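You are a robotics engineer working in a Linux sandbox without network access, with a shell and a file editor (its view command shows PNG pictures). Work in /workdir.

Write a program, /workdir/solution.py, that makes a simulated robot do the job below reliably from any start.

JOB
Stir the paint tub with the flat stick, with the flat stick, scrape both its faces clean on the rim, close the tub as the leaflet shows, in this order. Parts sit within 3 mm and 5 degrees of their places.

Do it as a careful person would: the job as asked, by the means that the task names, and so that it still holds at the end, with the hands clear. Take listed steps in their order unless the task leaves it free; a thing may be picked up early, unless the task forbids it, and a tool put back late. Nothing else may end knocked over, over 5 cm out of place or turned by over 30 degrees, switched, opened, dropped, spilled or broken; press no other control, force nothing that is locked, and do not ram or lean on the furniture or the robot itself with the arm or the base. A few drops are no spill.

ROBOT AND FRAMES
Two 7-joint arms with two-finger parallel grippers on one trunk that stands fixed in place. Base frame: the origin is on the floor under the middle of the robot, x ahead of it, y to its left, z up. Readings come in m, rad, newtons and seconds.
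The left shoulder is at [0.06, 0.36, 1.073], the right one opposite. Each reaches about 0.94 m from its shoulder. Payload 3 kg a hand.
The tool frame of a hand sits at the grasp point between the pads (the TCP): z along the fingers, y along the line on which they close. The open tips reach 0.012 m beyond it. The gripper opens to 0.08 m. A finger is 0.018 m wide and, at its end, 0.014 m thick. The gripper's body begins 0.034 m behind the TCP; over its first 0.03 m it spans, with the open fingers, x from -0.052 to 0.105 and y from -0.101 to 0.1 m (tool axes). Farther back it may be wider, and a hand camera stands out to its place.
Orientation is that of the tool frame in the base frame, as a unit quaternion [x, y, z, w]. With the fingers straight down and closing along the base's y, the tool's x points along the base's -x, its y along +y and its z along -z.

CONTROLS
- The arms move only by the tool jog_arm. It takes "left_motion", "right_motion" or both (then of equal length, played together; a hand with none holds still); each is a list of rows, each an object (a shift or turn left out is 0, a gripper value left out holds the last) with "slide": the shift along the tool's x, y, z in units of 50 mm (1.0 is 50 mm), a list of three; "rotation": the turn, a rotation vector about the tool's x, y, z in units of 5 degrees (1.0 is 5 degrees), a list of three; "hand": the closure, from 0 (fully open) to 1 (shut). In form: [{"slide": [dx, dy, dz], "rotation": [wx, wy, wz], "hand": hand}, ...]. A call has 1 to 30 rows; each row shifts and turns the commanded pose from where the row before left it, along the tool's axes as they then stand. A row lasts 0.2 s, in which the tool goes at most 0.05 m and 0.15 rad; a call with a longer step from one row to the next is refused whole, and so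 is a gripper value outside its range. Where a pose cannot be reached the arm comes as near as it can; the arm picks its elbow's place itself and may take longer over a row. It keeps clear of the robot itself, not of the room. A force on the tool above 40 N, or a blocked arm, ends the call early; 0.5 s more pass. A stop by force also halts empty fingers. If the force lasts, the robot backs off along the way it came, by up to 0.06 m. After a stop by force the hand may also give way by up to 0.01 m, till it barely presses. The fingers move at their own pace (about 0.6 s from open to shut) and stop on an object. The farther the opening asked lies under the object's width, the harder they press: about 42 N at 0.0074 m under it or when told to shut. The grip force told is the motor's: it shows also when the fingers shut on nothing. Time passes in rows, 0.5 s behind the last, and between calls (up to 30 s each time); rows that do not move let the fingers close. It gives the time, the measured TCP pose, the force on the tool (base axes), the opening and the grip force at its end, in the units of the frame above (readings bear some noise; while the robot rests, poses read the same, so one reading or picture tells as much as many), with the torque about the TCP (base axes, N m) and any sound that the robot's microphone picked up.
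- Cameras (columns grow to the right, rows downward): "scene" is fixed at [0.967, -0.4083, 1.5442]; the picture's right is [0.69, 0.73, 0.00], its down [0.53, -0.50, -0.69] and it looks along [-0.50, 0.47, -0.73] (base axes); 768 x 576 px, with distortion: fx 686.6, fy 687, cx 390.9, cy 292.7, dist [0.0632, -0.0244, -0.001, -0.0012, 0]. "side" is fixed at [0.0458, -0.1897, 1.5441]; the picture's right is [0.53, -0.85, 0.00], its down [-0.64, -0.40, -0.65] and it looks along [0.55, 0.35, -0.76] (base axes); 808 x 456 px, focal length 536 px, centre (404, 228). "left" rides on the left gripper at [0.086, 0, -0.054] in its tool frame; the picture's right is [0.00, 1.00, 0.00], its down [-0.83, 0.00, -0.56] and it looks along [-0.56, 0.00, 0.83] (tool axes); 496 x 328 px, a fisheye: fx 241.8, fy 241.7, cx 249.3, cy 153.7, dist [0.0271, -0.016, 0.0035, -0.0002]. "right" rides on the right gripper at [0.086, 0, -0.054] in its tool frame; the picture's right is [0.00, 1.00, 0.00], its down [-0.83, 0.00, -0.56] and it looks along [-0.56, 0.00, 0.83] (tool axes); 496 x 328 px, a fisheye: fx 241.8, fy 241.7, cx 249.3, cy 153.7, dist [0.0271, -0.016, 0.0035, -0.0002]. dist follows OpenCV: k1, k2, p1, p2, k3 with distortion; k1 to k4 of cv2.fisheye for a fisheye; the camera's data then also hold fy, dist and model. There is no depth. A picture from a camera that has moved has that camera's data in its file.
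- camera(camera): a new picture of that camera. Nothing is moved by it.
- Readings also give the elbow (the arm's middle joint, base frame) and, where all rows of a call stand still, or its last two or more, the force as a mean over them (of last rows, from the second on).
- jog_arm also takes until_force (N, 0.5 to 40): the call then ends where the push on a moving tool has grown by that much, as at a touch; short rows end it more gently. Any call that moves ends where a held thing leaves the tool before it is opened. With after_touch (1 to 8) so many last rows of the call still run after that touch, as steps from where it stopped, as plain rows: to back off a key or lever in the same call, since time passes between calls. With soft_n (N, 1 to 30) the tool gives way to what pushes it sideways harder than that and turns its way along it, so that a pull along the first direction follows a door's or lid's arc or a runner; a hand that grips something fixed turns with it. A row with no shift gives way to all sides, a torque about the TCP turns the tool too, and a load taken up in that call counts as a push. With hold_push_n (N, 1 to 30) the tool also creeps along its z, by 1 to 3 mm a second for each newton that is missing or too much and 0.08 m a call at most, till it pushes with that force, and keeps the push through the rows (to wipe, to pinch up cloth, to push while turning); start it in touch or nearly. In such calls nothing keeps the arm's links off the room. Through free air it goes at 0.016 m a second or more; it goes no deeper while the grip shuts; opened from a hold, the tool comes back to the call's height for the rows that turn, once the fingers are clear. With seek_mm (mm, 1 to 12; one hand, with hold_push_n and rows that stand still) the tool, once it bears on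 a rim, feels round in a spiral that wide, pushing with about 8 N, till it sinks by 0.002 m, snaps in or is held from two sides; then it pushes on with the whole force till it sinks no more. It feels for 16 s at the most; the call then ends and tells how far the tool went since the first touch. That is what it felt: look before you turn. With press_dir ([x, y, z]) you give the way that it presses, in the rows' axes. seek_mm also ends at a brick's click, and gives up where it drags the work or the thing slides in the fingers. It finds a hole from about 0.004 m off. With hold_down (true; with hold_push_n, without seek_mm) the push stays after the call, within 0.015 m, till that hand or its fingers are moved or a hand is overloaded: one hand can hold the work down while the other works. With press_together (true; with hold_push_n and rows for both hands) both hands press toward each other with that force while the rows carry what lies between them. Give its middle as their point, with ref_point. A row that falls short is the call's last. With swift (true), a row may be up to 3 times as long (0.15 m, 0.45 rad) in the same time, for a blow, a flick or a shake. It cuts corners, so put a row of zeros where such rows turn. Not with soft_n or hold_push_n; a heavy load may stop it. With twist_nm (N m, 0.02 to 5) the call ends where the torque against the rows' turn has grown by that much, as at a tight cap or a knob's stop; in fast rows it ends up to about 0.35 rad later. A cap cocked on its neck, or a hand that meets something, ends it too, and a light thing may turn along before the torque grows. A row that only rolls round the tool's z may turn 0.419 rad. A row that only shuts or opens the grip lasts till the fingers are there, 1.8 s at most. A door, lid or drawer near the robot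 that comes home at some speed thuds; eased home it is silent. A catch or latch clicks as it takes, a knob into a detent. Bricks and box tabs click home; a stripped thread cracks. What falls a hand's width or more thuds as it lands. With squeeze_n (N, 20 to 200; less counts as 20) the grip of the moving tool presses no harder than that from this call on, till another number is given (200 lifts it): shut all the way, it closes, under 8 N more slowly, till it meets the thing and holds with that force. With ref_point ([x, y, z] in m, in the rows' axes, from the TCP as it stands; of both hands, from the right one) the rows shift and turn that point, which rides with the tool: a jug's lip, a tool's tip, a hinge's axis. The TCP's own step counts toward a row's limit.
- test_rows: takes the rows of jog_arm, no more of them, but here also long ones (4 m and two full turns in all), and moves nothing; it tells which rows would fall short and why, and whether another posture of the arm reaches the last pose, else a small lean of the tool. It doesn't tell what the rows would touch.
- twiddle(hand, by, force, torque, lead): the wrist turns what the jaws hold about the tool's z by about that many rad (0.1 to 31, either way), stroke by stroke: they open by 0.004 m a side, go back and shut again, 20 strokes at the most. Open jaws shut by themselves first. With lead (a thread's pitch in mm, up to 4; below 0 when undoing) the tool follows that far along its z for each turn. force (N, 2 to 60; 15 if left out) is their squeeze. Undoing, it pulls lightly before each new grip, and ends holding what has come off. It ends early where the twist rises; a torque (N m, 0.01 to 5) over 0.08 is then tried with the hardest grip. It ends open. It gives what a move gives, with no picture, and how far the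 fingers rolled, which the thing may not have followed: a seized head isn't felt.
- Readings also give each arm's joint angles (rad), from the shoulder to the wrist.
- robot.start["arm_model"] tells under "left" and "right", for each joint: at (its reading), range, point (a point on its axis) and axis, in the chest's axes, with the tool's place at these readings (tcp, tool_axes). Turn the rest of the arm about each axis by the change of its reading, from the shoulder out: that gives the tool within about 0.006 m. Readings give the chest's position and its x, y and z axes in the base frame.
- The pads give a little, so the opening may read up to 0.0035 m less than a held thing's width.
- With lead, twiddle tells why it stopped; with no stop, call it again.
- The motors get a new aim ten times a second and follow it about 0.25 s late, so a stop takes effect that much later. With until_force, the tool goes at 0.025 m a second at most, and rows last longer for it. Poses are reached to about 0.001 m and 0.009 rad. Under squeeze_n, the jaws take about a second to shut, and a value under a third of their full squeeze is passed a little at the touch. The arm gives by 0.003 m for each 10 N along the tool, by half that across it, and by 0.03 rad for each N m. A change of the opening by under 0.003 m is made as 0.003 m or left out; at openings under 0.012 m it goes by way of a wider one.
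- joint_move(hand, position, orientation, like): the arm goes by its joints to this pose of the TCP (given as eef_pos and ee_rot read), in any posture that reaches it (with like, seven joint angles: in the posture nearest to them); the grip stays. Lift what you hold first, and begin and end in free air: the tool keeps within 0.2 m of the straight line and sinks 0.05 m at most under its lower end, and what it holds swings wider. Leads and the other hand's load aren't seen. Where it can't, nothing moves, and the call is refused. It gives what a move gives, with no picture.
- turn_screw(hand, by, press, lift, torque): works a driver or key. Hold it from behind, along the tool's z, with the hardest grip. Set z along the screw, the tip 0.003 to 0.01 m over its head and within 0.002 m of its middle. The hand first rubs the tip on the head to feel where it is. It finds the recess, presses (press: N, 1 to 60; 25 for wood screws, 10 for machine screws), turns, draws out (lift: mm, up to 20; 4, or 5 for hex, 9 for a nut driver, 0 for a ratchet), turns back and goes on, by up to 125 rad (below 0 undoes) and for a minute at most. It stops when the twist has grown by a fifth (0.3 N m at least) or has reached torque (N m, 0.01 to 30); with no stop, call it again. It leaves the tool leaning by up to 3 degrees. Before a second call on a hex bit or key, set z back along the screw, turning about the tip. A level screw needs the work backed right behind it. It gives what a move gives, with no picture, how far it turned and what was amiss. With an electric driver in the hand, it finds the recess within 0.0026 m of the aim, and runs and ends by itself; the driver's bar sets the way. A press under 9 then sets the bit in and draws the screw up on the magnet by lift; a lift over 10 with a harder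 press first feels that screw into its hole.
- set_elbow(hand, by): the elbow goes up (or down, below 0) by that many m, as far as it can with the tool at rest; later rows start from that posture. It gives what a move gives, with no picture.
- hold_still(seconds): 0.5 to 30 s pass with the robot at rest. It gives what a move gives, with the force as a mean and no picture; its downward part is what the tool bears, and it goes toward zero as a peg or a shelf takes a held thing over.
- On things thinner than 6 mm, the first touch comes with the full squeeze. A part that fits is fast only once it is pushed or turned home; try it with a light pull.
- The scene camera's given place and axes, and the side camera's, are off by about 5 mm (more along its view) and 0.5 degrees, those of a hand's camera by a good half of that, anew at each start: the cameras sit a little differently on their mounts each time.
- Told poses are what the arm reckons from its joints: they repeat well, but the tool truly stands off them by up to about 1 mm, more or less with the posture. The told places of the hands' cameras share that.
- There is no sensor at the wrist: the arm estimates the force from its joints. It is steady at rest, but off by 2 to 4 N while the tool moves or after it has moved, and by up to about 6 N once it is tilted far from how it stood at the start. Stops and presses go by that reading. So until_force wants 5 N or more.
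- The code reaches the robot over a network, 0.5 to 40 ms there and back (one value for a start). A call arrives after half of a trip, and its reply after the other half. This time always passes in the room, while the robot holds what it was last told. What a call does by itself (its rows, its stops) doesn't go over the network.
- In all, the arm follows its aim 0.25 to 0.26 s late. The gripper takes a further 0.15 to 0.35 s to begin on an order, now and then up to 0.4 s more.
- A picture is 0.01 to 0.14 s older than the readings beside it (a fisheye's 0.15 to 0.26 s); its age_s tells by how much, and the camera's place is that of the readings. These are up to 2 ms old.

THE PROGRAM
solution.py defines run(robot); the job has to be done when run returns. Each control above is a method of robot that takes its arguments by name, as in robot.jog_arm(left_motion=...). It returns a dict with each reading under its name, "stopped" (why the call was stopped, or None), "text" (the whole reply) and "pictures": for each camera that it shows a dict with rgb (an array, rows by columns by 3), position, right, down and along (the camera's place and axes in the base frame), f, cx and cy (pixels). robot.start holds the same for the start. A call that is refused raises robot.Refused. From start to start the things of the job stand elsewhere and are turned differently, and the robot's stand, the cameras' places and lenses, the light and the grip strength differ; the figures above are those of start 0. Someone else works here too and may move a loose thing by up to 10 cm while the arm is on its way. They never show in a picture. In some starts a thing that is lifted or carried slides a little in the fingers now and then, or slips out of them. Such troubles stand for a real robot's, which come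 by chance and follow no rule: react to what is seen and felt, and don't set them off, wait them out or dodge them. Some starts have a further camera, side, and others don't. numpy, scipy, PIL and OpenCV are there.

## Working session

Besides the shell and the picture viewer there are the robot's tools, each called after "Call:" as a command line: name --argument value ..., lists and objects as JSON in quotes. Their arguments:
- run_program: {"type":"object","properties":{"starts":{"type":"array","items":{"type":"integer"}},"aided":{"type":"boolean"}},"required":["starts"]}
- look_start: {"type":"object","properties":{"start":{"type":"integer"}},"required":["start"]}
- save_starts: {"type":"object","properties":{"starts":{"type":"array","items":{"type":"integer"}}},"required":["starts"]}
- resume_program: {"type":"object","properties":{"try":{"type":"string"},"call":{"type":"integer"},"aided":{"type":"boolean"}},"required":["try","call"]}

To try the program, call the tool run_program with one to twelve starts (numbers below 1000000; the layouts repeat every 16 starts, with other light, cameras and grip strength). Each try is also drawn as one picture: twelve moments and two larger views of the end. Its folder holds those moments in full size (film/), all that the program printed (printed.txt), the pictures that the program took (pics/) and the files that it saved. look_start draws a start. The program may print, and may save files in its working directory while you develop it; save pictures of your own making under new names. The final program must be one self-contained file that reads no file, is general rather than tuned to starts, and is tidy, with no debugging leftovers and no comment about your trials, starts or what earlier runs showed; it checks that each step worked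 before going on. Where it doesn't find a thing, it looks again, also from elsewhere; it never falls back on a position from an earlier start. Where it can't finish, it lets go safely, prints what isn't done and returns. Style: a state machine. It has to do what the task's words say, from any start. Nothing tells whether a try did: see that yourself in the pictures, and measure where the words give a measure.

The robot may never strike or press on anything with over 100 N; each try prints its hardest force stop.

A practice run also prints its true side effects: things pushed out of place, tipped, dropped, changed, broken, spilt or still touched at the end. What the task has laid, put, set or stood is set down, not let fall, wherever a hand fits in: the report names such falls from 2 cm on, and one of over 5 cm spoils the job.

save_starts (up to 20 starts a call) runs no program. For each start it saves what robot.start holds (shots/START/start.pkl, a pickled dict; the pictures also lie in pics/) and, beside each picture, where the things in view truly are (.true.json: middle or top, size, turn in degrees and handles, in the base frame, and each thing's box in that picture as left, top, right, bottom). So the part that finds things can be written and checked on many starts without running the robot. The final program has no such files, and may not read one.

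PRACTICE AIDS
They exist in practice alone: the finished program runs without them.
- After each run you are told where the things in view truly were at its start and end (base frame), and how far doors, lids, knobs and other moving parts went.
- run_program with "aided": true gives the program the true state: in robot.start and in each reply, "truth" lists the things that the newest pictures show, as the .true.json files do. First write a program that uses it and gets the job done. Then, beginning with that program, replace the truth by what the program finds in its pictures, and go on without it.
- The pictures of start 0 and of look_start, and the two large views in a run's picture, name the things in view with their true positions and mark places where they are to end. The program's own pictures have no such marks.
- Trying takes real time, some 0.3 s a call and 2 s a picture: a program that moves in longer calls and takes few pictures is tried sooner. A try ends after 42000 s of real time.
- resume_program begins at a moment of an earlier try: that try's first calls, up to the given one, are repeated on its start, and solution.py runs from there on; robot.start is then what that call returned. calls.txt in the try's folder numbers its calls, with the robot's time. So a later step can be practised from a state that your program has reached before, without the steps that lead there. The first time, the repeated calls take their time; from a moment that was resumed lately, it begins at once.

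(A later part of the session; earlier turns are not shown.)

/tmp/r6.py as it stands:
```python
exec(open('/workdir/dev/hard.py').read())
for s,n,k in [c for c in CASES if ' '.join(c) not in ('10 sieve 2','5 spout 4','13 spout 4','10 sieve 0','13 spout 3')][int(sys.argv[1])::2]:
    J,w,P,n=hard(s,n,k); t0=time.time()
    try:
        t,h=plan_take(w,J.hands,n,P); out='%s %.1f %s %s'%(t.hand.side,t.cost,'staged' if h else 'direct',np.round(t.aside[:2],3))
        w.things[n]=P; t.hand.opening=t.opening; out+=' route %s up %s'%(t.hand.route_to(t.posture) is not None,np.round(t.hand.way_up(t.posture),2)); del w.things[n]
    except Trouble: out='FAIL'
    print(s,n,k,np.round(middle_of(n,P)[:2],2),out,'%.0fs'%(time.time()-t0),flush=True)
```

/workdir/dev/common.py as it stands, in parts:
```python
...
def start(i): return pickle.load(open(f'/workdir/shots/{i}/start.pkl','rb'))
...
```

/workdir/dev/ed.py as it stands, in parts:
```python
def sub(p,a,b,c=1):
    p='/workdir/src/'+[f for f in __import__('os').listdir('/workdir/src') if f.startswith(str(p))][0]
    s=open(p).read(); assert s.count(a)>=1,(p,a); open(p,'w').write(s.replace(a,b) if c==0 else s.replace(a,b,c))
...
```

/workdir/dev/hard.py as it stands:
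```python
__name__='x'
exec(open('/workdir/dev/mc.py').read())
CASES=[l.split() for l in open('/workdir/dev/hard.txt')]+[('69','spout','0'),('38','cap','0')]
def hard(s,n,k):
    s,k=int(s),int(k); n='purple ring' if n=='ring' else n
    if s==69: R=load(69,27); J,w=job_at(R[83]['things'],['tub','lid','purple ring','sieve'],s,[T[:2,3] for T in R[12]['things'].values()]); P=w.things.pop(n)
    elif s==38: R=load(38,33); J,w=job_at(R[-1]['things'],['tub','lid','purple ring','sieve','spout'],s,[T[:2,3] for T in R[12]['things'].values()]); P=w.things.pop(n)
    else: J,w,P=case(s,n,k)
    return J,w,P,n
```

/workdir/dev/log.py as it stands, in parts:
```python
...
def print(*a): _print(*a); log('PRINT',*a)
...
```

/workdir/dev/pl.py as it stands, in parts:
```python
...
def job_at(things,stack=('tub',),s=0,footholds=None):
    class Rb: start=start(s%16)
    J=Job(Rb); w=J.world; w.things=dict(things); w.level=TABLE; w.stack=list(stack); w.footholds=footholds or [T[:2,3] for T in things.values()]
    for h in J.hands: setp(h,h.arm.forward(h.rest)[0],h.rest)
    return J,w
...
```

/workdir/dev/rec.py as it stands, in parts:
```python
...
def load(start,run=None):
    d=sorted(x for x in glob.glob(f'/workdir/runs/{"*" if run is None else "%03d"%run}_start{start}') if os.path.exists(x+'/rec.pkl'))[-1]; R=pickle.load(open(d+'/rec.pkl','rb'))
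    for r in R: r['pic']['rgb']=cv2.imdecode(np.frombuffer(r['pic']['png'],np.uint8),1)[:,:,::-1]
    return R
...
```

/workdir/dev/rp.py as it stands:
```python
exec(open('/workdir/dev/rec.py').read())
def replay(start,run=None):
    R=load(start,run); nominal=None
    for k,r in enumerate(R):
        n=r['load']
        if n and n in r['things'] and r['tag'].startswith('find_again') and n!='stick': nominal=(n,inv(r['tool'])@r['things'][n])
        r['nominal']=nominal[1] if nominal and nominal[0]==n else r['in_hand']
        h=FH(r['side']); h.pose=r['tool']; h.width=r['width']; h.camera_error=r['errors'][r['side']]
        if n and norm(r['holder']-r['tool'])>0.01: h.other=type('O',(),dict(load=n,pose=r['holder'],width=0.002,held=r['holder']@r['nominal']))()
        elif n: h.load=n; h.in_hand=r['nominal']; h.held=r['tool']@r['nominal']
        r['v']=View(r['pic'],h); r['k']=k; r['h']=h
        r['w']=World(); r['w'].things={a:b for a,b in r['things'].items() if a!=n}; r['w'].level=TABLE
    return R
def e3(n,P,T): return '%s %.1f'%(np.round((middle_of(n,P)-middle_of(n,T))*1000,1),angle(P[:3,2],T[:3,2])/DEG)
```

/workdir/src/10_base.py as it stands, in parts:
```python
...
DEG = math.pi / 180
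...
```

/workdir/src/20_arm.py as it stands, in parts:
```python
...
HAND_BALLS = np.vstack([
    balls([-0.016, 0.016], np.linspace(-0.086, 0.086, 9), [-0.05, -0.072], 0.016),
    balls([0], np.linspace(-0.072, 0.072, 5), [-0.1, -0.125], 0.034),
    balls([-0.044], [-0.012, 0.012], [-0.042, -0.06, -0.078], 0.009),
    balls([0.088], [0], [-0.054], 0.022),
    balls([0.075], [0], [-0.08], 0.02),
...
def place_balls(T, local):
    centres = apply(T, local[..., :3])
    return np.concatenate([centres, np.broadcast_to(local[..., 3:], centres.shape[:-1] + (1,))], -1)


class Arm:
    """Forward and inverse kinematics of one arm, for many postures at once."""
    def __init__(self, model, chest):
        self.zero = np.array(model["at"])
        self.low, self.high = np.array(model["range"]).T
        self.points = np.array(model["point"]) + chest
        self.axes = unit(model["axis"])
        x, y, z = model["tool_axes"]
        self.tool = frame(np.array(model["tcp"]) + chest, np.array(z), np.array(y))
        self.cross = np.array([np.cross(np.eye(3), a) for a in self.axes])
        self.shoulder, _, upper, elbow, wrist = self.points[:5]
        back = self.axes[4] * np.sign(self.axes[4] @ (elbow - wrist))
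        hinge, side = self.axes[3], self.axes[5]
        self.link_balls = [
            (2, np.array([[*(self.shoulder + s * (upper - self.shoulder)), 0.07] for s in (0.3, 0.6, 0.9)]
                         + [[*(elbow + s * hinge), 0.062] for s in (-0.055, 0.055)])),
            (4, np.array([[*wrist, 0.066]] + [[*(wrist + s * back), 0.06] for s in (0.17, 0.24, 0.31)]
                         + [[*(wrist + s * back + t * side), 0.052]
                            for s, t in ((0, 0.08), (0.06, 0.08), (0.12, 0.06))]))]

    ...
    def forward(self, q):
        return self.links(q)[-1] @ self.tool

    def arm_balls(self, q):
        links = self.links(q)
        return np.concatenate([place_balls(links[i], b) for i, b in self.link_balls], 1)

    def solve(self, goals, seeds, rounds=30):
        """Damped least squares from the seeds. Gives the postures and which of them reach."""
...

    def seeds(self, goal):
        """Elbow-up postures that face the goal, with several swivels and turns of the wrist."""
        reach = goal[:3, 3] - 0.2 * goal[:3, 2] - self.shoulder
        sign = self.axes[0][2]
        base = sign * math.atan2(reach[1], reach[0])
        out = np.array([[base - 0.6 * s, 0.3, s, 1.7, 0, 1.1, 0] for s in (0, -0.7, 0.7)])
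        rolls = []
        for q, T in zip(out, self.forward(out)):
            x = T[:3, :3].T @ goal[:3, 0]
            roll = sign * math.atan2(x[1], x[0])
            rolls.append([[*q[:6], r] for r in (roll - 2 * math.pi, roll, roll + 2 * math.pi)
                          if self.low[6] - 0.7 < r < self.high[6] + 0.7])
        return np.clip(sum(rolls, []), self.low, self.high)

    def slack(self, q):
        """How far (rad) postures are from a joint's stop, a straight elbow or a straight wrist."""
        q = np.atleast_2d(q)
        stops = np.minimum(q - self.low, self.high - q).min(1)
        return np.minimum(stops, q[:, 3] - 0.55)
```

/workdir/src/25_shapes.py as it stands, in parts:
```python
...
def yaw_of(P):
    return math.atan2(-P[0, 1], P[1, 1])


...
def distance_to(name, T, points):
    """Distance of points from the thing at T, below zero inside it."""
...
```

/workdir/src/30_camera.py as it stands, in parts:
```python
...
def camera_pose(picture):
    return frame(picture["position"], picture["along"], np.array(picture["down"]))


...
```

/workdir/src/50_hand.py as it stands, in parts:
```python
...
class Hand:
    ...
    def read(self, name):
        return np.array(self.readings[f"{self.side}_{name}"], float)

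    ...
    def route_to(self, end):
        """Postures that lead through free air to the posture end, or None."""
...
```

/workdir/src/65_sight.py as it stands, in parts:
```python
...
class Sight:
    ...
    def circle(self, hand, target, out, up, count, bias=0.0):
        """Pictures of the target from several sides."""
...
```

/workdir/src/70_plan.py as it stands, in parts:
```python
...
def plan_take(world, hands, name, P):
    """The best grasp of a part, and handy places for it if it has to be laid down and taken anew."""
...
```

View /workdir/my/ov.png

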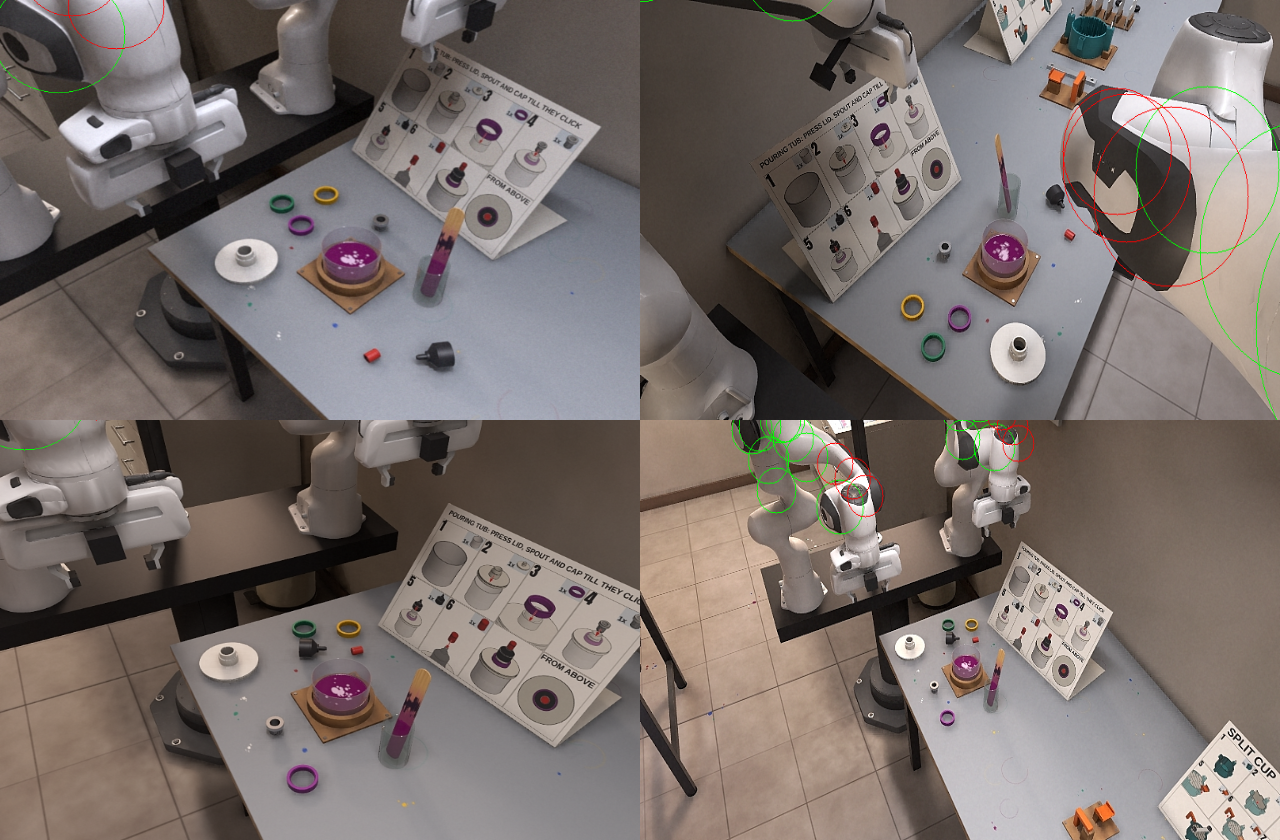

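```bash
cd /workdir && cat dev/ed.py && python3 - <<'E'
exec(open('/workdir/dev/ed.py').read())
sub(20,"hinge, side = self.axes[3], self.axes[5]\n","hinge, side = self.axes[3], self.axes[5] * self.axes[0][2]  # The arms are mirror images.\n")
E
cat > /tmp/ov.py <<'E'
import glob,pickle,sys
exec(''.join(open(f).read() for f in sorted(glob.glob('/workdir/src/*.py'))))
tiles=[]
for s in range(16):
    S=pickle.load(open(f'/workdir/shots/{s}/start.pkl','rb'))
    for cam in ('scene','side'):
        if cam not in S['pictures']: continue
        p=S['pictures'][cam]; im=cv2.resize(np.ascontiguousarray(np.asarray(p['rgb'],np.uint8)[:,:,::-1]),None,fx=3,fy=3,interpolation=cv2.INTER_CUBIC)
        C=camera_pose(p)
        side='left'
        a=Arm(S['arm_model'][side],np.array(S['chest position'])); q=np.array(S[side+'_joint angles'])
        B=np.vstack([place_balls(a.forward(q)[0],HAND_BALLS[-4:]),a.arm_balls(q)[0]]); U=[]
        for i,b in enumerate(B):
            c=(b[:3]-C[:3,3])@C[:3,:3]
            if c[2]<0.1: U.append([-1e3,-1e3]); continue
            u=3*(c[:2]/c[2]*p['f']+[p['cx'],p['cy']]); U.append(u)
            cv2.circle(im,tuple(int(x) for x in u),int(3*b[3]/c[2]*p['f']),(0,0,255) if i>=len(B)-3 else (0,255,0),1)
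        w=np.array(U[-7]); r=int(3*0.25/c[2]*p['f'])
        if 60<w[1]<im.shape[0] and 60<w[0]<im.shape[1]-60:
            im=cv2.copyMakeBorder(im,r,r,r,r,0); x,y=w.astype(int)
            tiles.append(cv2.resize(im[y:y+2*r,x:x+2*r],(500,500))); print(s,cam)
tiles=(tiles+[tiles[0]*0]*6)[:6]
cv2.imwrite('/workdir/my/ov.png',np.vstack([np.hstack(tiles[:3]),np.hstack(tiles[3:6])]))
E
python3 /tmp/ov.py
```

```text
def sub(p,a,b,c=1):
    p='/workdir/src/'+[f for f in __import__('os').listdir('/workdir/src') if f.startswith(str(p))][0]
    s=open(p).read(); assert s.count(a)>=1,(p,a); open(p,'w').write(s.replace(a,b) if c==0 else s.replace(a,b,c))
def block(p,start,end,new):
    p='/workdir/src/'+[f for f in __import__('os').listdir('/workdir/src') if f.startswith(str(p))][0]
    s=open(p).read(); i=s.index(start); j=s.index(end,i+len(start)) if end else len(s); open(p,'w').write(s[:i]+new+s[j:])
1 side
2 side
3 side
6 side
8 side
14 side
```

View /workdir/my/ov.png

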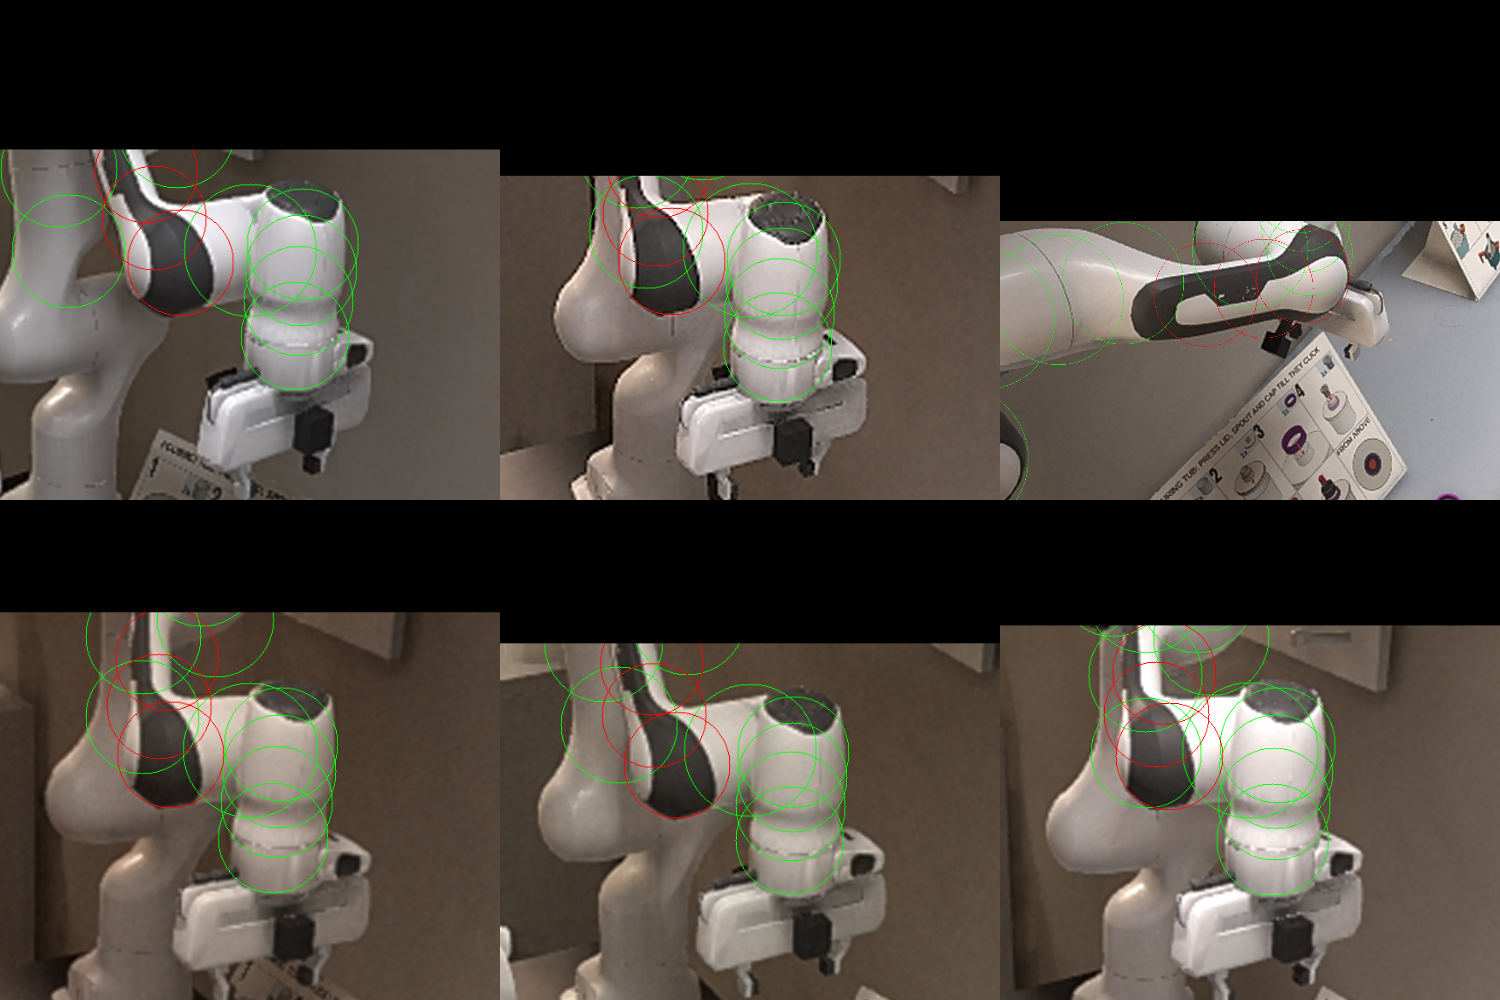

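```bash
cd /workdir && grep -n "take_part \['sieve'\]" runs/036_start83/log.txt | head -3; awk '/take_part \[.sieve.\]/{n++} n==2' runs/036_start83/log.txt | cut -c1-230 | head -40; cat dev/pl.py | head -40
```

```text
148:> take_part ['sieve'] t 698.0 real 2823
156:> take_part ['sieve'] t 740.2 real 2866
183:> take_part ['sieve'] t 795.1 real 2918
> take_part ['sieve'] t 740.2 real 2866
      fit #91-92 sieve 0.64 [0.8298 0.1257 0.74  ] 
   take left cost 0.13 lean 10 skew 0 roll 0 
      settle #93 sieve 0.55 moved [-0.2  0.1  0. ] 0.0deg 
      settle #94 sieve 0.64 moved [0.2 0.  0. ] 0.0deg 
      l t 771.0 [0.8348 0.1261 0.7869] F [ 0.   0.  -0.8] w 0.044  ['the left forearm leant on something, up to 32 N', 'hardest press of base, trunk or arm so far: 32 N']
      l t 771.9 [0.8365 0.1258 0.7875] F [-0.3  0.  -1.1] w 0.044 stopped in row 1 (left hand): the arm was blocked  ['the left forearm leant on something, up to 44 N', 'hardest press of base, trunk or arm so far: 43 N', 'stops so
      l t 772.8 [0.836  0.1272 0.7876] F [ 0.2 -0.5 -1.2] w 0.044  ['the left forearm leant on something, up to 28 N', 'hardest press of base, trunk or arm so far: 43 N', 'stops so far: 1']
      l t 773.7 [0.836  0.1273 0.7858] F [ 0.3 -1.2 -1.2] w 0.044 stopped in row 2 (left hand): the arm was blocked  ['the left forearm leant on something, up to 36 N', 'hardest press of base, trunk or arm so far: 43 N', 'stops so
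      l t 775.3 [0.8361 0.1274 0.786 ] F [ 0.4 -1.3 -1. ] w 0.0  ['hardest press of base, trunk or arm so far: 43 N', 'stops so far: 2']
      l t 776.6 [0.8361 0.1274 0.7861] F [ 0.4 -1.3 -1. ] w 0.0442  ['hardest press of base, trunk or arm so far: 43 N', 'stops so far: 2']
PRINT Trying again: the left hand did not get the sieve.
> recover ['sieve'] t 776.6 real 2902
      l t 777.6 [0.8362 0.1274 0.7862] F [ 0.3 -1.3 -1. ] w 0.0582  ['hardest press of base, trunk or arm so far: 43 N', 'stops so far: 2']
      l t 779.1 [0.8266 0.1316 0.8351] F [ 1.  -1.3 -1.5] w 0.0582  ['hardest press of base, trunk or arm so far: 43 N', 'stops so far: 2']
      l t 782.6 [0.8266 0.1315 0.8348] F [ 0.9 -1.3 -1.3] w 0.0582  ['hardest press of base, trunk or arm so far: 43 N', 'stops so far: 2']
> review ['sieve'] t 782.6 real 2906
      l t 783.9 [0.8267 0.1312 0.916 ] F [ 0.6 -0.8 -0.1] w 0.0582  ['hardest press of base, trunk or arm so far: 43 N', 'stops so far: 2']
      l t 786.4 [0.6049 0.0299 1.0264] F [ 0.2 -0.3 -0.2] w 0.0582  ['hardest press of base, trunk or arm so far: 43 N', 'stops so far: 2']
      l t 788.9 [0.3883 0.0844 1.091 ] F [-0.6 -0.1  0.9] w 0.0582  ['hardest press of base, trunk or arm so far: 43 N', 'stops so far: 2']
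      l t 789.9 [0.3885 0.0841 1.0909] F [-0.7 -0.2  0.9] w 0.0582  ['hardest press of base, trunk or arm so far: 43 N', 'stops so far: 2']
      l t 791.5 [0.563  0.0844 1.0913] F [-1.7 -2.2  2.4] w 0.0582  ['hardest press of base, trunk or arm so far: 43 N', 'stops so far: 2']
      l t 792.5 [0.5622 0.0838 1.091 ] F [-1.3 -1.8  2.1] w 0.0582  ['hardest press of base, trunk or arm so far: 43 N', 'stops so far: 2']
      l t 794.1 [0.7333 0.0865 1.0902] F [-0.4 -1.4  0.6] w 0.0582  ['hardest press of base, trunk or arm so far: 43 N', 'stops so far: 2']
      l t 795.1 [0.733  0.0861 1.0904] F [-0.4 -1.1  1.1] w 0.0582  ['hardest press of base, trunk or arm so far: 43 N', 'stops so far: 2']
      fit #95-97 tub 0.51 [0.5091 0.0186 0.746 ] 
      fit #95-97 glass 0.49 [0.6716 0.0042 0.74  ] 
exec(open('/workdir/dev/rp.py').read())
def job_at(things,stack=('tub',),s=0,footholds=None):
    class Rb: start=start(s%16)
    J=Job(Rb); w=J.world; w.things=dict(things); w.level=TABLE; w.stack=list(stack); w.footholds=footholds or [T[:2,3] for T in things.values()]
    for h in J.hands: setp(h,h.arm.forward(h.rest)[0],h.rest)
    return J,w
def setp(h,T,q):
    h.readings[h.side+'_eef_pos']=T[:3,3]; h.readings[h.side+'_ee_rot']=Rotation.from_matrix(T[:3,:3]).as_quat(); h.readings[h.side+'_joint angles']=q
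```

```bash
cd /workdir && nproc; (timeout 550 python3 /tmp/r6.py 0 > /tmp/r6_0.txt 2>&1 & timeout 550 python3 /tmp/r6.py 1 > /tmp/r6_1.txt 2>&1; wait); cat /tmp/r6_0.txt /tmp/r6_1.txt
```

```text
2
2 purple ring 0 [0.8  0.03] right 3.9 staged [-0.018 -0.01 ] route True up [0. 0. 1.] 13s
6 cap 5 [0.78 0.12] left 5.2 staged [0. 0.] route True up [0.  0.2 1. ] 4s
8 spout 2 [0.74 0.28] left 5.8 staged [-0.001  0.005] route True up [-0.14  0.14  1.  ] 5s
11 cap 4 [0.65 0.15] left 4.3 staged [-0.  0.] route True up [0. 0. 1.] 5s
13 cap 1 [0.76 0.11] FAIL 8s
13 cap 3 [0.76 0.14] FAIL 7s
38 cap 0 [0.8  0.15] left 4.1 staged [0. 0.] route True up [0.2 0.  1. ] 4s
6 cap 1 [0.85 0.16] left 6.2 staged [-0.  0.] route True up [0. 0. 1.] 4s
8 spout 1 [0.71 0.25] left 4.3 staged [0. 0.] route True up [0. 0. 1.] 4s
3 cap 1 [ 0.68 -0.05] right 4.5 staged [0. 0.] route True up [0. 0. 1.] 4s
13 spout 0 [0.78 0.08] FAIL 7s
13 cap 2 [0.66 0.16] left 3.6 direct [0. 0.] route True up [0. 0. 1.] 4s
69 spout 0 [0.86 0.02] FAIL 13s
```

```bash
cd /workdir && cat dev/mc.py; cat dev/hard.txt; cat > /tmp/h1.py <<'E'
exec(open('/workdir/dev/hard.py').read())
np.set_printoptions(precision=3,suppress=True,linewidth=200)
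for c in (('69','spout','0'),('13','spout','0'),('13','cap','1'),('13','cap','3')):
    J,w,P,n=hard(*c)
    print(c,'P',P[:3,3],P[:3,2])
    for k,T in w.things.items(): print('   ',k,T[:3,3],T[:3,2], round(yaw_of(T)/DEG))
E
python3 /tmp/h1.py
```

```text
exec(open('/workdir/dev/pl.py').read())
LAY=pickle.load(open('/workdir/dev/layouts.pkl','rb')); ORDER=['lid','purple ring','sieve','spout','cap']
def case(s,n,k):
    J,w=job_at(LAY[s],['tub'],s); rg=np.random.default_rng([s,ORDER.index(n),k])
    for m in ORDER[:ORDER.index(n)]: w.things[m]=seat_of(w,m); w.stack.append(m)
    P0=w.things.pop(n)
    while True:
        tilt,h=RESTS[kind_of(n)][int(n=='spout' and rg.random()<0.35)]
        P=pose([0,0,TABLE+h],rot(Z*rg.uniform(0,6.28))@rot(Y*tilt)); c=middle_of(n,P0)+rg.uniform(0.03,0.1)*heading(rg.uniform(0,6.28))
        P=shifted(P,(c-middle_of(n,P))*(X+Y))
        if w.gap_to_things(place_balls(P,cover(n)))>0.01: return J,w,P
if __name__=='__main__':
  for s in eval(sys.argv[1]):
    for n,c in zip(ORDER,(3,3,4,6,6)):
        for k in range(c):
            J,w,P=case(s,n,k); t0=time.time(); gap=w.gap_to_things(place_balls(P,cover(n)))
            try: t,h=plan_take(w,J.hands,n,P); out='%s %.1f %s'%(t.hand.side,t.cost,'staged' if h else 'direct')
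            except Trouble: out='FAIL'
            print(s,n[-5:].strip(),k,np.round(middle_of(n,P)[:2],2),np.round(P[:3,2],1),'gap %.3f'%gap,out,'%.0fs'%(time.time()-t0),flush=True)
2 ring 0
6 cap 1
6 cap 5
8 spout 1
8 spout 2
10 sieve 0
10 sieve 2
3 cap 1
5 spout 4
11 cap 4
13 spout 0
13 spout 3
13 spout 4
13 cap 1
13 cap 2
13 cap 3
('69', 'spout', '0') P [0.865 0.027 0.769] [-0.605 -0.607 -0.515]
    tub [0.51  0.017 0.746] [0. 0. 1.] 1
    leaflet [0.582 0.243 0.74 ] [0. 0. 1.] 15
    glass [ 0.646 -0.062  0.74 ] [0. 0. 1.] -8
    green ring [0.285 0.053 0.74 ] [0. 0. 1.] 17
    yellow ring [0.325 0.133 0.74 ] [0. 0. 1.] 0
    cap [0.437 0.116 0.748] [-0.954 -0.3    0.   ] -163
    stick [ 0.644 -0.081  0.752] [0.047 0.359 0.932] -5
    lid [0.51  0.017 0.818] [0. 0. 1.] 0
    purple ring [0.51  0.017 0.829] [0. 0. 1.] 0
    sieve [0.51  0.017 0.837] [0. 0. 1.] 0
('13', 'spout', '0') P [0.775 0.063 0.76 ] [0.3   0.954 0.   ]
    stick [0.819 0.124 0.752] [0.132 0.203 0.97 ] -33
    tub [0.66  0.068 0.746] [0. 0. 1.] 0
    sieve [0.66  0.068 0.837] [0. 0. 1.] 0
    lid [0.66  0.068 0.818] [0. 0. 1.] 0
    cap [0.741 0.17  0.748] [-0.743 -0.669  0.   ] -138
    leaflet [0.673 0.251 0.74 ] [0. 0. 1.] 6
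    yellow ring [0.475 0.183 0.74 ] [0. 0. 1.] 0
    green ring [0.435 0.103 0.74 ] [0. 0. 1.] 0
    glass [0.822 0.13  0.74 ] [0. 0. 1.] 0
    purple ring [0.66  0.068 0.829] [0. 0. 1.] 0
('13', 'cap', '1') P [0.765 0.115 0.748] [-0.49  -0.872  0.   ]
    stick [0.819 0.124 0.752] [0.132 0.203 0.97 ] -33
    tub [0.66  0.068 0.746] [0. 0. 1.] 0
    sieve [0.66  0.068 0.837] [0. 0. 1.] 0
    lid [0.66  0.068 0.818] [0. 0. 1.] 0
    spout [0.66  0.068 0.847] [0. 0. 1.] 0
    leaflet [0.673 0.251 0.74 ] [0. 0. 1.] 6
    yellow ring [0.475 0.183 0.74 ] [0. 0. 1.] 0
    green ring [0.435 0.103 0.74 ] [0. 0. 1.] 0
    glass [0.822 0.13  0.74 ] [0. 0. 1.] 0
    purple ring [0.66  0.068 0.829] [0. 0. 1.] 0
('13', 'cap', '3') P [0.746 0.145 0.748] [ 0.925 -0.381  0.   ]
    stick [0.819 0.124 0.752] [0.132 0.203 0.97 ] -33
    tub [0.66  0.068 0.746] [0. 0. 1.] 0
    sieve [0.66  0.068 0.837] [0. 0. 1.] 0
    lid [0.66  0.068 0.818] [0. 0. 1.] 0
    spout [0.66  0.068 0.847] [0. 0. 1.] 0
    leaflet [0.673 0.251 0.74 ] [0. 0. 1.] 6
    yellow ring [0.475 0.183 0.74 ] [0. 0. 1.] 0
    green ring [0.435 0.103 0.74 ] [0. 0. 1.] 0
    glass [0.822 0.13  0.74 ] [0. 0. 1.] 0
    purple ring [0.66  0.068 0.829] [0. 0. 1.] 0
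```

```bash
cd /workdir && cat > /tmp/h2.py <<'E'
exec(open('/workdir/dev/hard.py').read())
import inspect,textwrap
np.set_printoptions(precision=3,suppress=True,linewidth=200)
src=open('/workdir/src/20_arm.py').read()
i=src.index('    def seeds'); j=src.index('    def slack')
exec(textwrap.dedent(src[i:j]).replace('(0, -0.7, 0.7)',sys.argv[1])); Arm.seeds=seeds
cases=[('69','spout','0'),('13','spout','0'),('13','cap','1'),('13','cap','3'),('83',)]
for c in cases:
    if c[0]=='83':
        R=load(83,36); J,w=job_at(R[93]['things'],['tub','lid','purple ring'],83,[T[:2,3] for T in R[12]['things'].values()]); n='sieve'; P=w.things.pop(n)
    else: J,w,P,n=hard(*c)
    t0=time.time()
    try:
        t,h=plan_take(w,J.hands,n,P); out='%s %.1f %s %s %s'%(t.hand.side,t.cost,'staged' if h else 'direct',np.round(t.aside[:2],3),t.posture)
        out+=' z %s'%(P@t.grasp)[:3,2]
        w.things[n]=P; t.hand.opening=t.opening; out+=' route %s'%(t.hand.route_to(t.posture) is not None); del w.things[n]
    except Trouble: out='FAIL'
    print(c,out,'%.0fs'%(time.time()-t0),flush=True)
E
(python3 /tmp/h2.py "(0,-0.7,0.7)" > /tmp/a.txt 2>&1 & python3 /tmp/h2.py "(0,-0.7,0.7,-1.4,1.4)" > /tmp/b.txt 2>&1; wait); cat /tmp/a.txt /tmp/b.txt
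```

```text
('69', 'spout', '0') FAIL 13s
('13', 'spout', '0') FAIL 7s
('13', 'cap', '1') FAIL 7s
('13', 'cap', '3') FAIL 7s
('83',) left 0.2 direct [0. 0.] [ 0.367  1.101 -0.253  1.042  0.674  0.975 -1.534] z [ 0.051 -0.338 -0.94 ] route True 1s
('69', 'spout', '0') FAIL 16s
('13', 'spout', '0') FAIL 8s
('13', 'cap', '1') FAIL 8s
('13', 'cap', '3') FAIL 8s
('83',) left 0.2 direct [0. 0.] [ 0.496  1.153 -0.498  1.022  0.917  1.055  1.539] z [ 0.051 -0.338 -0.94 ] route True 2s
```

```bash
cd /workdir && cat > /tmp/h3.py <<'E'
exec(open('/workdir/dev/hard.py').read())
np.set_printoptions(precision=3,suppress=True,linewidth=200)
cases=[('69','spout','0'),('13','spout','0'),('13','cap','1'),('13','cap','3')]
for c in cases[int(sys.argv[1])::2]:
  for rem in ('stick','leaflet'):
    J,w,P,n=hard(*c); T=w.things.pop(rem)
    t0=time.time()
    try:
        t,h=plan_take(w,J.hands,n,P); out='%s %.1f %s %s %s'%(t.hand.side,t.cost,'staged' if h else 'direct',np.round(t.aside[:2],3),t.posture)
        out+=' z %s'%(P@t.grasp)[:3,2]
        q=t.hand.arm.solve((P@t.grasp)[None],t.posture[None])[0]; B=t.hand.arm.arm_balls(q)[0]
        out+=' gaps %s'%(distance_to(rem,T,B[:,:3])-B[:,3])[-7:]
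    except Trouble: out='FAIL'
    print(c,'without',rem,out,'%.0fs'%(time.time()-t0),flush=True)
E
(python3 /tmp/h3.py 0 > /tmp/a.txt 2>&1 & python3 /tmp/h3.py 1 > /tmp/b.txt 2>&1; wait); cat /tmp/a.txt /tmp/b.txt; ls runs | grep start69; grep -c leant runs/*/log.txt | grep -v ":0"
```

```text
('69', 'spout', '0') without stick left 4.3 staged [0. 0.] [ 0.6    1.121 -0.26   1.199  0.506  0.331  0.624] z [ 0.472 -0.201 -0.858] gaps [ 0.017  0.104  0.166  0.232 -0.044 -0.022  0.041] 4s
('69', 'spout', '0') without leaflet FAIL 13s
('13', 'cap', '1') without stick FAIL 7s
('13', 'cap', '1') without leaflet FAIL 7s
('13', 'spout', '0') without stick FAIL 7s
('13', 'spout', '0') without leaflet FAIL 7s
('13', 'cap', '3') without stick FAIL 7s
('13', 'cap', '3') without leaflet left 6.9 staged [-0.  0.] [ 0.137  0.954 -0.066  1.436  1.167  1.053  1.086] z [ 0.013 -0.771 -0.637] gaps [0.006 0.046 0.06  0.094 0.081 0.094 0.09 ] 4s
027_start69
runs/027_start70/log.txt:1
runs/028_start79/log.txt:1
runs/036_start83/log.txt:33
```

```bash
cd /workdir && head -20 dev/rp.py; sed -e "s/except Trouble: out='FAIL'/except Trouble:\n                del w.things['stick']\n                try: plan_take(w,J.hands,n,P); out='FAIL stick'\n                except Trouble: out='FAIL'/" dev/mc.py > /tmp/mc2.py; (nohup python3 /tmp/mc2.py "range(0,16,2)" > /tmp/mc_a.txt 2>&1 &) ; (nohup python3 /tmp/mc2.py "range(1,16,2)" > /tmp/mc_b.txt 2>&1 &) ; grep -B4 -A3 leant runs/027_start70/log.txt runs/028_start79/log.txt | cut -c1-260; sleep 500; wc -l /tmp/mc_?.txt
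```

```text
exec(open('/workdir/dev/rec.py').read())
def replay(start,run=None):
    R=load(start,run); nominal=None
    for k,r in enumerate(R):
        n=r['load']
        if n and n in r['things'] and r['tag'].startswith('find_again') and n!='stick': nominal=(n,inv(r['tool'])@r['things'][n])
        r['nominal']=nominal[1] if nominal and nominal[0]==n else r['in_hand']
        h=FH(r['side']); h.pose=r['tool']; h.width=r['width']; h.camera_error=r['errors'][r['side']]
        if n and norm(r['holder']-r['tool'])>0.01: h.other=type('O',(),dict(load=n,pose=r['holder'],width=0.002,held=r['holder']@r['nominal']))()
        elif n: h.load=n; h.in_hand=r['nominal']; h.held=r['tool']@r['nominal']
        r['v']=View(r['pic'],h); r['k']=k; r['h']=h
        r['w']=World(); r['w'].things={a:b for a,b in r['things'].items() if a!=n}; r['w'].level=TABLE
    return R
def e3(n,P,T): return '%s %.1f'%(np.round((middle_of(n,P)-middle_of(n,T))*1000,1),angle(P[:3,2],T[:3,2])/DEG)
runs/027_start70/log.txt-> survey ['stir the paint'] t 0.0 real 0
runs/027_start70/log.txt:      l t 8.0 [0.3911 0.2714 1.1881] F [-1.8 -1.1 -1.1] w 0.0799  ['the left forearm leant on something, up to 57 N']
runs/027_start70/log.txt-      fit #0-5 tub 0.56 [0.6107 0.0177 0.746 ] err [ 0.7 -0.3  0. ] 0.0deg
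runs/027_start70/log.txt-      fit #0-5 leaflet 0.57 [0.5665 0.2175 0.74  ] err [-0.1  5.   0. ] 0.0deg
runs/027_start70/log.txt-      fit #0-5 stick 0.65 [0.7867 0.0421 0.7503] err [-0.2  0.4 -1.7] 0.4deg
--
runs/028_start79/log.txt-> survey ['stir the paint'] t 0.0 real 0
runs/028_start79/log.txt:      l t 5.3 [0.3419 0.3558 1.2308] F [-0.1 -0.2 -0.7] w 0.0799 stopped (left hand): the arm was blocked; the comm ['the left forearm leant on something, up to 58 N', 'stops so far: 1']
runs/028_start79/log.txt-PRINT Trying again: the left arm was stopped: stopped (left hand): the arm was blocked; the commanded pose is now the measured one.
runs/028_start79/log.txt-> recover ['stir the paint'] t 5.3 real 3
runs/028_start79/log.txt-> survey ['stir the paint'] t 5.3 real 3
  169 /tmp/mc_a.txt
  149 /tmp/mc_b.txt
  318 total
```

```bash
cd /workdir && cat src/65_sight.py
```

```text
# ---------------------------------------------------------------- looking

AROUND = np.arange(0, 360, 15) * DEG
FOUND = 0.35  # The least match of a thing that is really there.
LEAST_SLIDE = 0.005  # The least slide of the held stick that a picture tells for certain.
TALL = ("tub", "leaflet", "stick", "glass")
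SMALL = ("lid", *RING_COLOURS, "spout", "cap", "sieve")

# Where the cameras stand to see the whole table, and where they aim: (x, x) for both hands and (y, y) for each.
STATION_X = ((0.38, 0.43), (0.56, 0.58), (0.74, 0.77))
STATION_Y = {"left": (0.13, 0.1), "right": (-0.12, -0.02)}
STATION_HEIGHT = 1.18
ELSEWHERE = ((-0.07, -0.08), (0.06, 0.08))


def floating(axes, pivot, shifts, turns):
    return Give(axes, pivot * Z, np.r_[mm(shifts), np.multiply(turns, DEG)])


class Sight:
    """Takes pictures with the hands' cameras and keeps the world up to date."""

    def __init__(self, world, hands):
        self.world, self.hands = world, hands
        self.missed = {}

    @property
    def lookers(self):
        """The hands that may roam over the table: both or, while one holds something, only that one."""
        return sorted([hand for hand in self.hands if not hand.other.load], key=lambda hand: hand.parked)

    # -- taking pictures

    @staticmethod
    def observe(hand, target, eyes, bias=0.0, rolls=(150, 180, 210)):
        """A list with a picture of the target from the easiest of the eyes; empty if none can be reached."""
        cameras = np.array([[frame(eye, target - eye, -Z + 0.01 * X) @ spin(Z * roll * DEG) for roll in rolls]
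                            for eye in eyes])
        bias = np.broadcast_to(bias(cameras) if callable(bias) else np.reshape(bias, (-1, 1)), cameras.shape[:2])
        return [hand.look()] if hand.go(cameras.reshape(-1, 4, 4) @ inv(hand.mount), bias.ravel()) else []

    def overview(self, hand, shift=(0, 0)):
        y, aim_y = np.add(STATION_Y[hand.side], shift[1])
        return [view for x, aim_x in np.add(STATION_X, shift[0])
                for view in self.observe(hand, np.array([aim_x, aim_y, TABLE]), [np.array([x, y, STATION_HEIGHT])],
                                         lambda cameras: cameras[..., 1, 0] ** 2, range(0, 360, 30))]

    def circle(self, hand, target, out, up, count, bias=0.0):
        """Pictures of the target from several sides."""
        views = []
        for _ in range(count):
            sides = [np.arccos(np.clip(heading(AROUND) @ unit((view.eye - target) * (X + Y)), -1, 1)) for view in views]
            crowding = sum(4 * np.exp(-(side / 1.2) ** 2) for side in sides)
            views += self.observe(hand, target, target + out * heading(AROUND) + up * Z, bias + crowding)
        return views

    def close_views(self, target, out, up, bias=0.0):
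        """Two pictures of the target by the nearer hand or, failing that, the other."""
        for hand in sorted(self.hands, key=lambda hand: norm(hand.arm.shoulder - target + 0.03 * Y)):
            views = self.circle(hand, target, out, up, 2, bias)
            if len(views) == 2:
                return views
        raise OutOfReach("no camera can come near enough")

    # -- things on the table

    def settle_on(self, views, name, T, give, reaches=(5, 3, 2)):
        """The pose near T that suits the views, and how well."""
        T = refine(self.world, views, {name: T}, {name: give}, reaches=reaches)[name]
        return T, match(self.world, views, name, T[None])[0]

    def search_closely(self, name, spots):
        """Looks at one spot after the other from near by. Gives the pose of the part and how well it is seen."""
        for spot in spots:
            with contextlib.suppress(OutOfReach):
                T, score = search(self.world, self.close_views(spot, 0.1, 0.12), name, [spot])
                if score >= FOUND:
                    return T, score
        return None, 0.0

    def locate(self, names, views):
        """Searches the views for things, and looks again from elsewhere for those that they do not show."""
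        for shift in (*ELSEWHERE, None):
            lost = []
            for name in names:
                T, score = search(self.world, views, name)
                if score < FOUND and name in SMALL:
                    T, score = self.search_closely(name, likely_spots(self.world, views, name)[:2])
                if score >= FOUND:
                    self.world.put(name, T)
                else:
                    lost.append(name)
            names = lost
            if not lost or shift is None:
                return lost
            views += [view for hand in self.lookers for view in self.overview(hand, shift)]

    def adjust(self, views, names, shift, reaches, pads=False):
        """Fits these things and the way the cameras sit on their mounts together, at last by the fingers' pads too."""
        poses = {name: self.world.things[name] for name in names}
        self.world.things.update(refine(self.world, views, poses, {name: resting(name, shift) for name in names},
                                        self.hands, reaches, pads))

    def survey(self):
        """Finds everything for the first time. Gives the name of the ring that the leaflet asks for."""
        self.world.things.clear()
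        views = [view for hand in self.hands for view in self.overview(hand)]
        if self.locate(["tub"], views):
            raise Trouble("the tub is nowhere to be seen")
        self.adjust(views, ["tub"], 0.01, (7, 5, 3))
        if self.locate(TALL[1:], views):
            raise Trouble("the leaflet, the stick or its glass is nowhere to be seen")
        self.world.level = TABLE
        for hand in self.hands[::-1]:
            views += self.circle(hand, self.world.things["tub"][:3, 3] + 0.03 * Z, 0.16, 0.23, 3)
        self.adjust(views, ["tub"], 0.01, (8, 6, 4, 3, 2))
        self.adjust(views, ["tub"], 0.003, (7, 5, 3, 2), pads=True)
        for name in TALL[1:]:
            self.world.things[name] = fit(self.world, views, name, [self.world.things[name]], resting(name, 0.004))[0]
        self.locate(SMALL, views)
        self.adjust(views, list(self.world.things), 0.003, (3, 2, 2), pads=True)
        self.world.footholds = [T[:2, 3] for T in self.world.things.values()]
        return ring_in_leaflet(self.world, views)

    def still_there(self, views, name):
        """Whether the views show a thing where it was. A vessel that has been nudged is followed."""
        if name not in self.world.things:
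            return False
        T = self.world.things[name]
        if name in VESSELS:
            nudged, score = fit(self.world, views, name, [T], resting(name))
            if score >= FOUND and apart(T, nudged)[0] > 0.003:
                self.world.put(name, nudged)
            return score >= FOUND
        return match(self.world, views, name, T[None], 0.002)[0] >= FOUND

    def review(self, names=TALL + SMALL):
        """Checks that things are still where they were, and searches for those that are not. Gives the lost ones."""
        world, views = self.world, []
        doubtful = [name for name in names if name not in world.stack[1:]]
        for hand in self.lookers:
            views += self.overview(hand)
            doubtful = [name for name in doubtful if not self.still_there(views, name)]
            if not doubtful:
                return []
        last_seen = {name: world.things.pop(name) for name in doubtful if name in world.things and name not in VESSELS}
        lost = self.locate(doubtful, views)
        world.things.update({name: T for name, T in last_seen.items() if name in lost})
        self.missed = {name: T for name, T in self.missed.items() if name not in lost}
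        return lost

    def last_seen(self, name):
        if name not in self.world.things:
            raise Trouble(f"the {name} is nowhere to be seen")
        return self.world.things[name]

    def inspect_stick(self):
        """Takes a close look at the stick where it stands."""
        S = self.last_seen("stick")
        middle, top = apply(S, np.outer([0.12, 0.17], Z))
        views = self.close_views(middle, 0.17, 0.15, 12 * (np.abs(heading(AROUND) @ S[:3, 0]) - 0.7) ** 2)
        S, score = search(self.world, views, "stick", [top])
        if score < FOUND:
            del self.world.things["stick"]
            raise Trouble("the stick is not where it was")
        self.world.things["stick"] = S

    def inspect_part(self, name):
        """Takes a close look at a part where it lies: on the table or, badly fitted, on the tub."""
        world, P = self.world, self.last_seen(name)
        views = self.close_views(middle_of(name, P), 0.1, 0.12, 4 * (name == "cap") * (heading(AROUND) @ P[:3, 1]) ** 2)
        if P[2, 3] > TABLE + TUB_HEIGHT / 2:
            P, score = fit(world, views, name, [P], floating(np.eye(3), 0, (3, 3, 3), (6, 6, 0)))
        else:
            P, score = search(world, views, name, [middle_of(name, P)])
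        if score < FOUND:
            del world.things[name]
            raise Trouble(f"the {name} is not where it was")
        world.things[name] = open_end_first(world, views, P) if name == "cap" else P

    def miss(self, name):
        """Reports that a picture lacks a thing, unless a search has confirmed its place since the last such report."""
        before, self.missed[name] = self.missed.get(name), self.world.things[name]
        if before is None or norm(middle_of(name, before) - middle_of(name, self.missed[name])) > 0.005:
            raise Missing(f"the {name} is not seen where it was")

    def find_again(self, hand, name, shift=0.001, turn=0.04):
        """Looks once more at a thing that the hand is about to touch."""
        P, score = self.settle_on([hand.look()], name, self.world.things[name], resting(name, shift, turn))
        if score < 0.7 * FOUND:
            self.miss(name)
        else:
            self.world.put(name, P)

    # -- the stick at work

    def watch_stick(self, hand, faces=(1, -1)):
        """A list with a picture of one of these faces of the held stick, taken by the other hand if it can."""
        target = apply(hand.held, 0.07 * Z[None])[0]
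        facing = np.max([face * heading(AROUND) @ hand.held[:3, 1] for face in faces], 0)
        eyes = target + 0.27 * heading(AROUND[facing > 0.4]) + 0.11 * Z
        with self.world.supposing("stick", hand.held):
            views = self.observe(hand.other, target, eyes, 3 * (1 - facing[facing > 0.4]))
            hand.other.park()
        if not views:
            return []
        tool, along = hand.pose, hand.in_hand[:3, 2]
        guesses = [tool @ spin(Y * turn * DEG) @ shifted(hand.in_hand, -slide * along)
                   for turn in range(-12, 13, 2) for slide in np.arange(-0.003, 0.031, 0.003)]
        S, score = fit(self.world, views, "stick", guesses, floating(tool[:3, :3], 0.18, (1.5, 0, 1.5), (0, 1, 0)))
        if score < FOUND:
            return []
        slide = (inv(S) @ tool - inv(hand.in_hand))[2, 3]
        hand.in_hand = inv(tool) @ S @ pose(Z * (slide if slide < LEAST_SLIDE else 0))
        return views

    # -- the parts at work

    def check_part(self, hand):
        """Checks that the part sits in the hand as before, or finds how far it has slid down. Gives the picture."""
        if not hand.holds():
            raise Trouble(f"the {hand.load} has left the {hand.side} hand")
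        name, view, tool = hand.load, hand.look(), hand.pose
        plumb = frame(tool[:3, 3], tool[:3, 1] * tool[2, 1] - Z, tool[:3, 1])[:3, :3]
        score = self.settle_on([view], name, hand.held, floating(plumb, 0, (0.3, 0.3, 0.3), (0, 0, 0)), (2,))[1]
        guesses = [shifted(hand.held, slide * plumb[:, 2]) for slide in np.arange(0, 0.018, 0.001)]
        slid, better = fit(self.world, [view], name, guesses, floating(plumb, 0, (0.1, 0.3, 1), (0, 0, 0)), (0.001,))
        if better > max(score / 0.6, 0.45):
            hand.in_hand = inv(tool) @ slid
        return view

    def find_seat(self, hand, support):
        """Finds the support in one picture with the part that is to go onto it. Tells whether it was seen."""
        view, T = self.check_part(hand), self.world.things[support]
        found, score = self.settle_on([view], support, T, resting(support, 0.001, 0.02))
        if score < 0.7 * FOUND:
            return False
        ray = unit(T[:3, 3] + PROFILES[support][-1, 0] * Z - view.eye)
        if ray[2] > -0.5 and score < 1.6 * FOUND:  # So flat and poor a view tells little about distance.
            level = unit(ray * (X + Y))
            found = shifted(found, level * (level @ (T - found)[:3, 3]))
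        self.world.put(support, found)
        return True

    def sits(self, hand, name, seat):
        """Whether a part that has been let go sits at its seat. A doubt is settled from two more sides."""
        views = [hand.look()]
        for _ in range(2):
            P, score = self.settle_on(views, name, seat, floating(np.eye(3), 0, (1.5, 1.5, 1), (2, 2, 0)), (7, 5, 3, 2))
            if score >= 0.85 * FOUND and norm((P - seat)[:3, 3]) < 0.006 and angle(P[:3, 2], Z) < 10 * DEG:
                return True
            if len(views) == 1:
                views += self.close_views(middle_of(name, seat), 0.12, 0.12)
        return False
```

```bash
sleep 60; cd /workdir; wc -l /tmp/mc_?.txt; grep FAIL /tmp/mc_?.txt; grep -h "is not where it was\|not seen where" runs/0[23]*_start*/printed.txt | sort | uniq -c
```

```text
  176 /tmp/mc_a.txt
  172 /tmp/mc_b.txt
  348 total
/tmp/mc_a.txt:6 sieve 1 [0.61 0.16] [ 1.  -0.2  0.2] gap 0.036 FAIL 14s
/tmp/mc_a.txt:10 sieve 0 [ 0.93 -0.02] [-0.1  1.   0.2] gap 0.160 FAIL 22s
/tmp/mc_a.txt:10 sieve 2 [0.89 0.02] [-0.9 -0.4  0.2] gap 0.140 FAIL 21s
/tmp/mc_b.txt:5 spout 4 [ 0.9  -0.04] [-0.  1.  0.] gap 0.209 FAIL 28s
/tmp/mc_b.txt:13 spout 0 [0.78 0.08] [0.3 1.  0. ] gap 0.011 FAIL 14s
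/tmp/mc_b.txt:13 spout 3 [0.92 0.02] [ 0.7 -0.5 -0.5] gap 0.105 FAIL 27s
/tmp/mc_b.txt:13 spout 4 [0.88 0.07] [0.6 0.8 0. ] gap 0.043 FAIL 17s
/tmp/mc_b.txt:13 cap 1 [0.76 0.11] [-0.5 -0.9  0. ] gap 0.026 FAIL 13s
/tmp/mc_b.txt:13 cap 3 [0.76 0.14] [ 0.9 -0.4  0. ] gap 0.021 FAIL 13s
      1     raise Trouble(f"the {name} is not where it was")
      1 <run_path>.Trouble: the sieve is not where it was
      1 Trying again: the cap is not seen where it was.
      2 Trying again: the cap is not where it was.
      1 Trying again: the glass is not seen where it was.
      2 Trying again: the glass is not where it was.
      4 Trying again: the lid is not where it was.
      1 Trying again: the purple ring is not where it was.
      1 Trying again: the sieve is not where it was.
      1 Trying again: the spout is not seen where it was.
     13 Trying again: the spout is not where it was.
      4 Trying again: the stick is not seen where it was.
      1 Trying again: the stick is not where it was.
      2 Trying again: the tub is not seen where it was.
```

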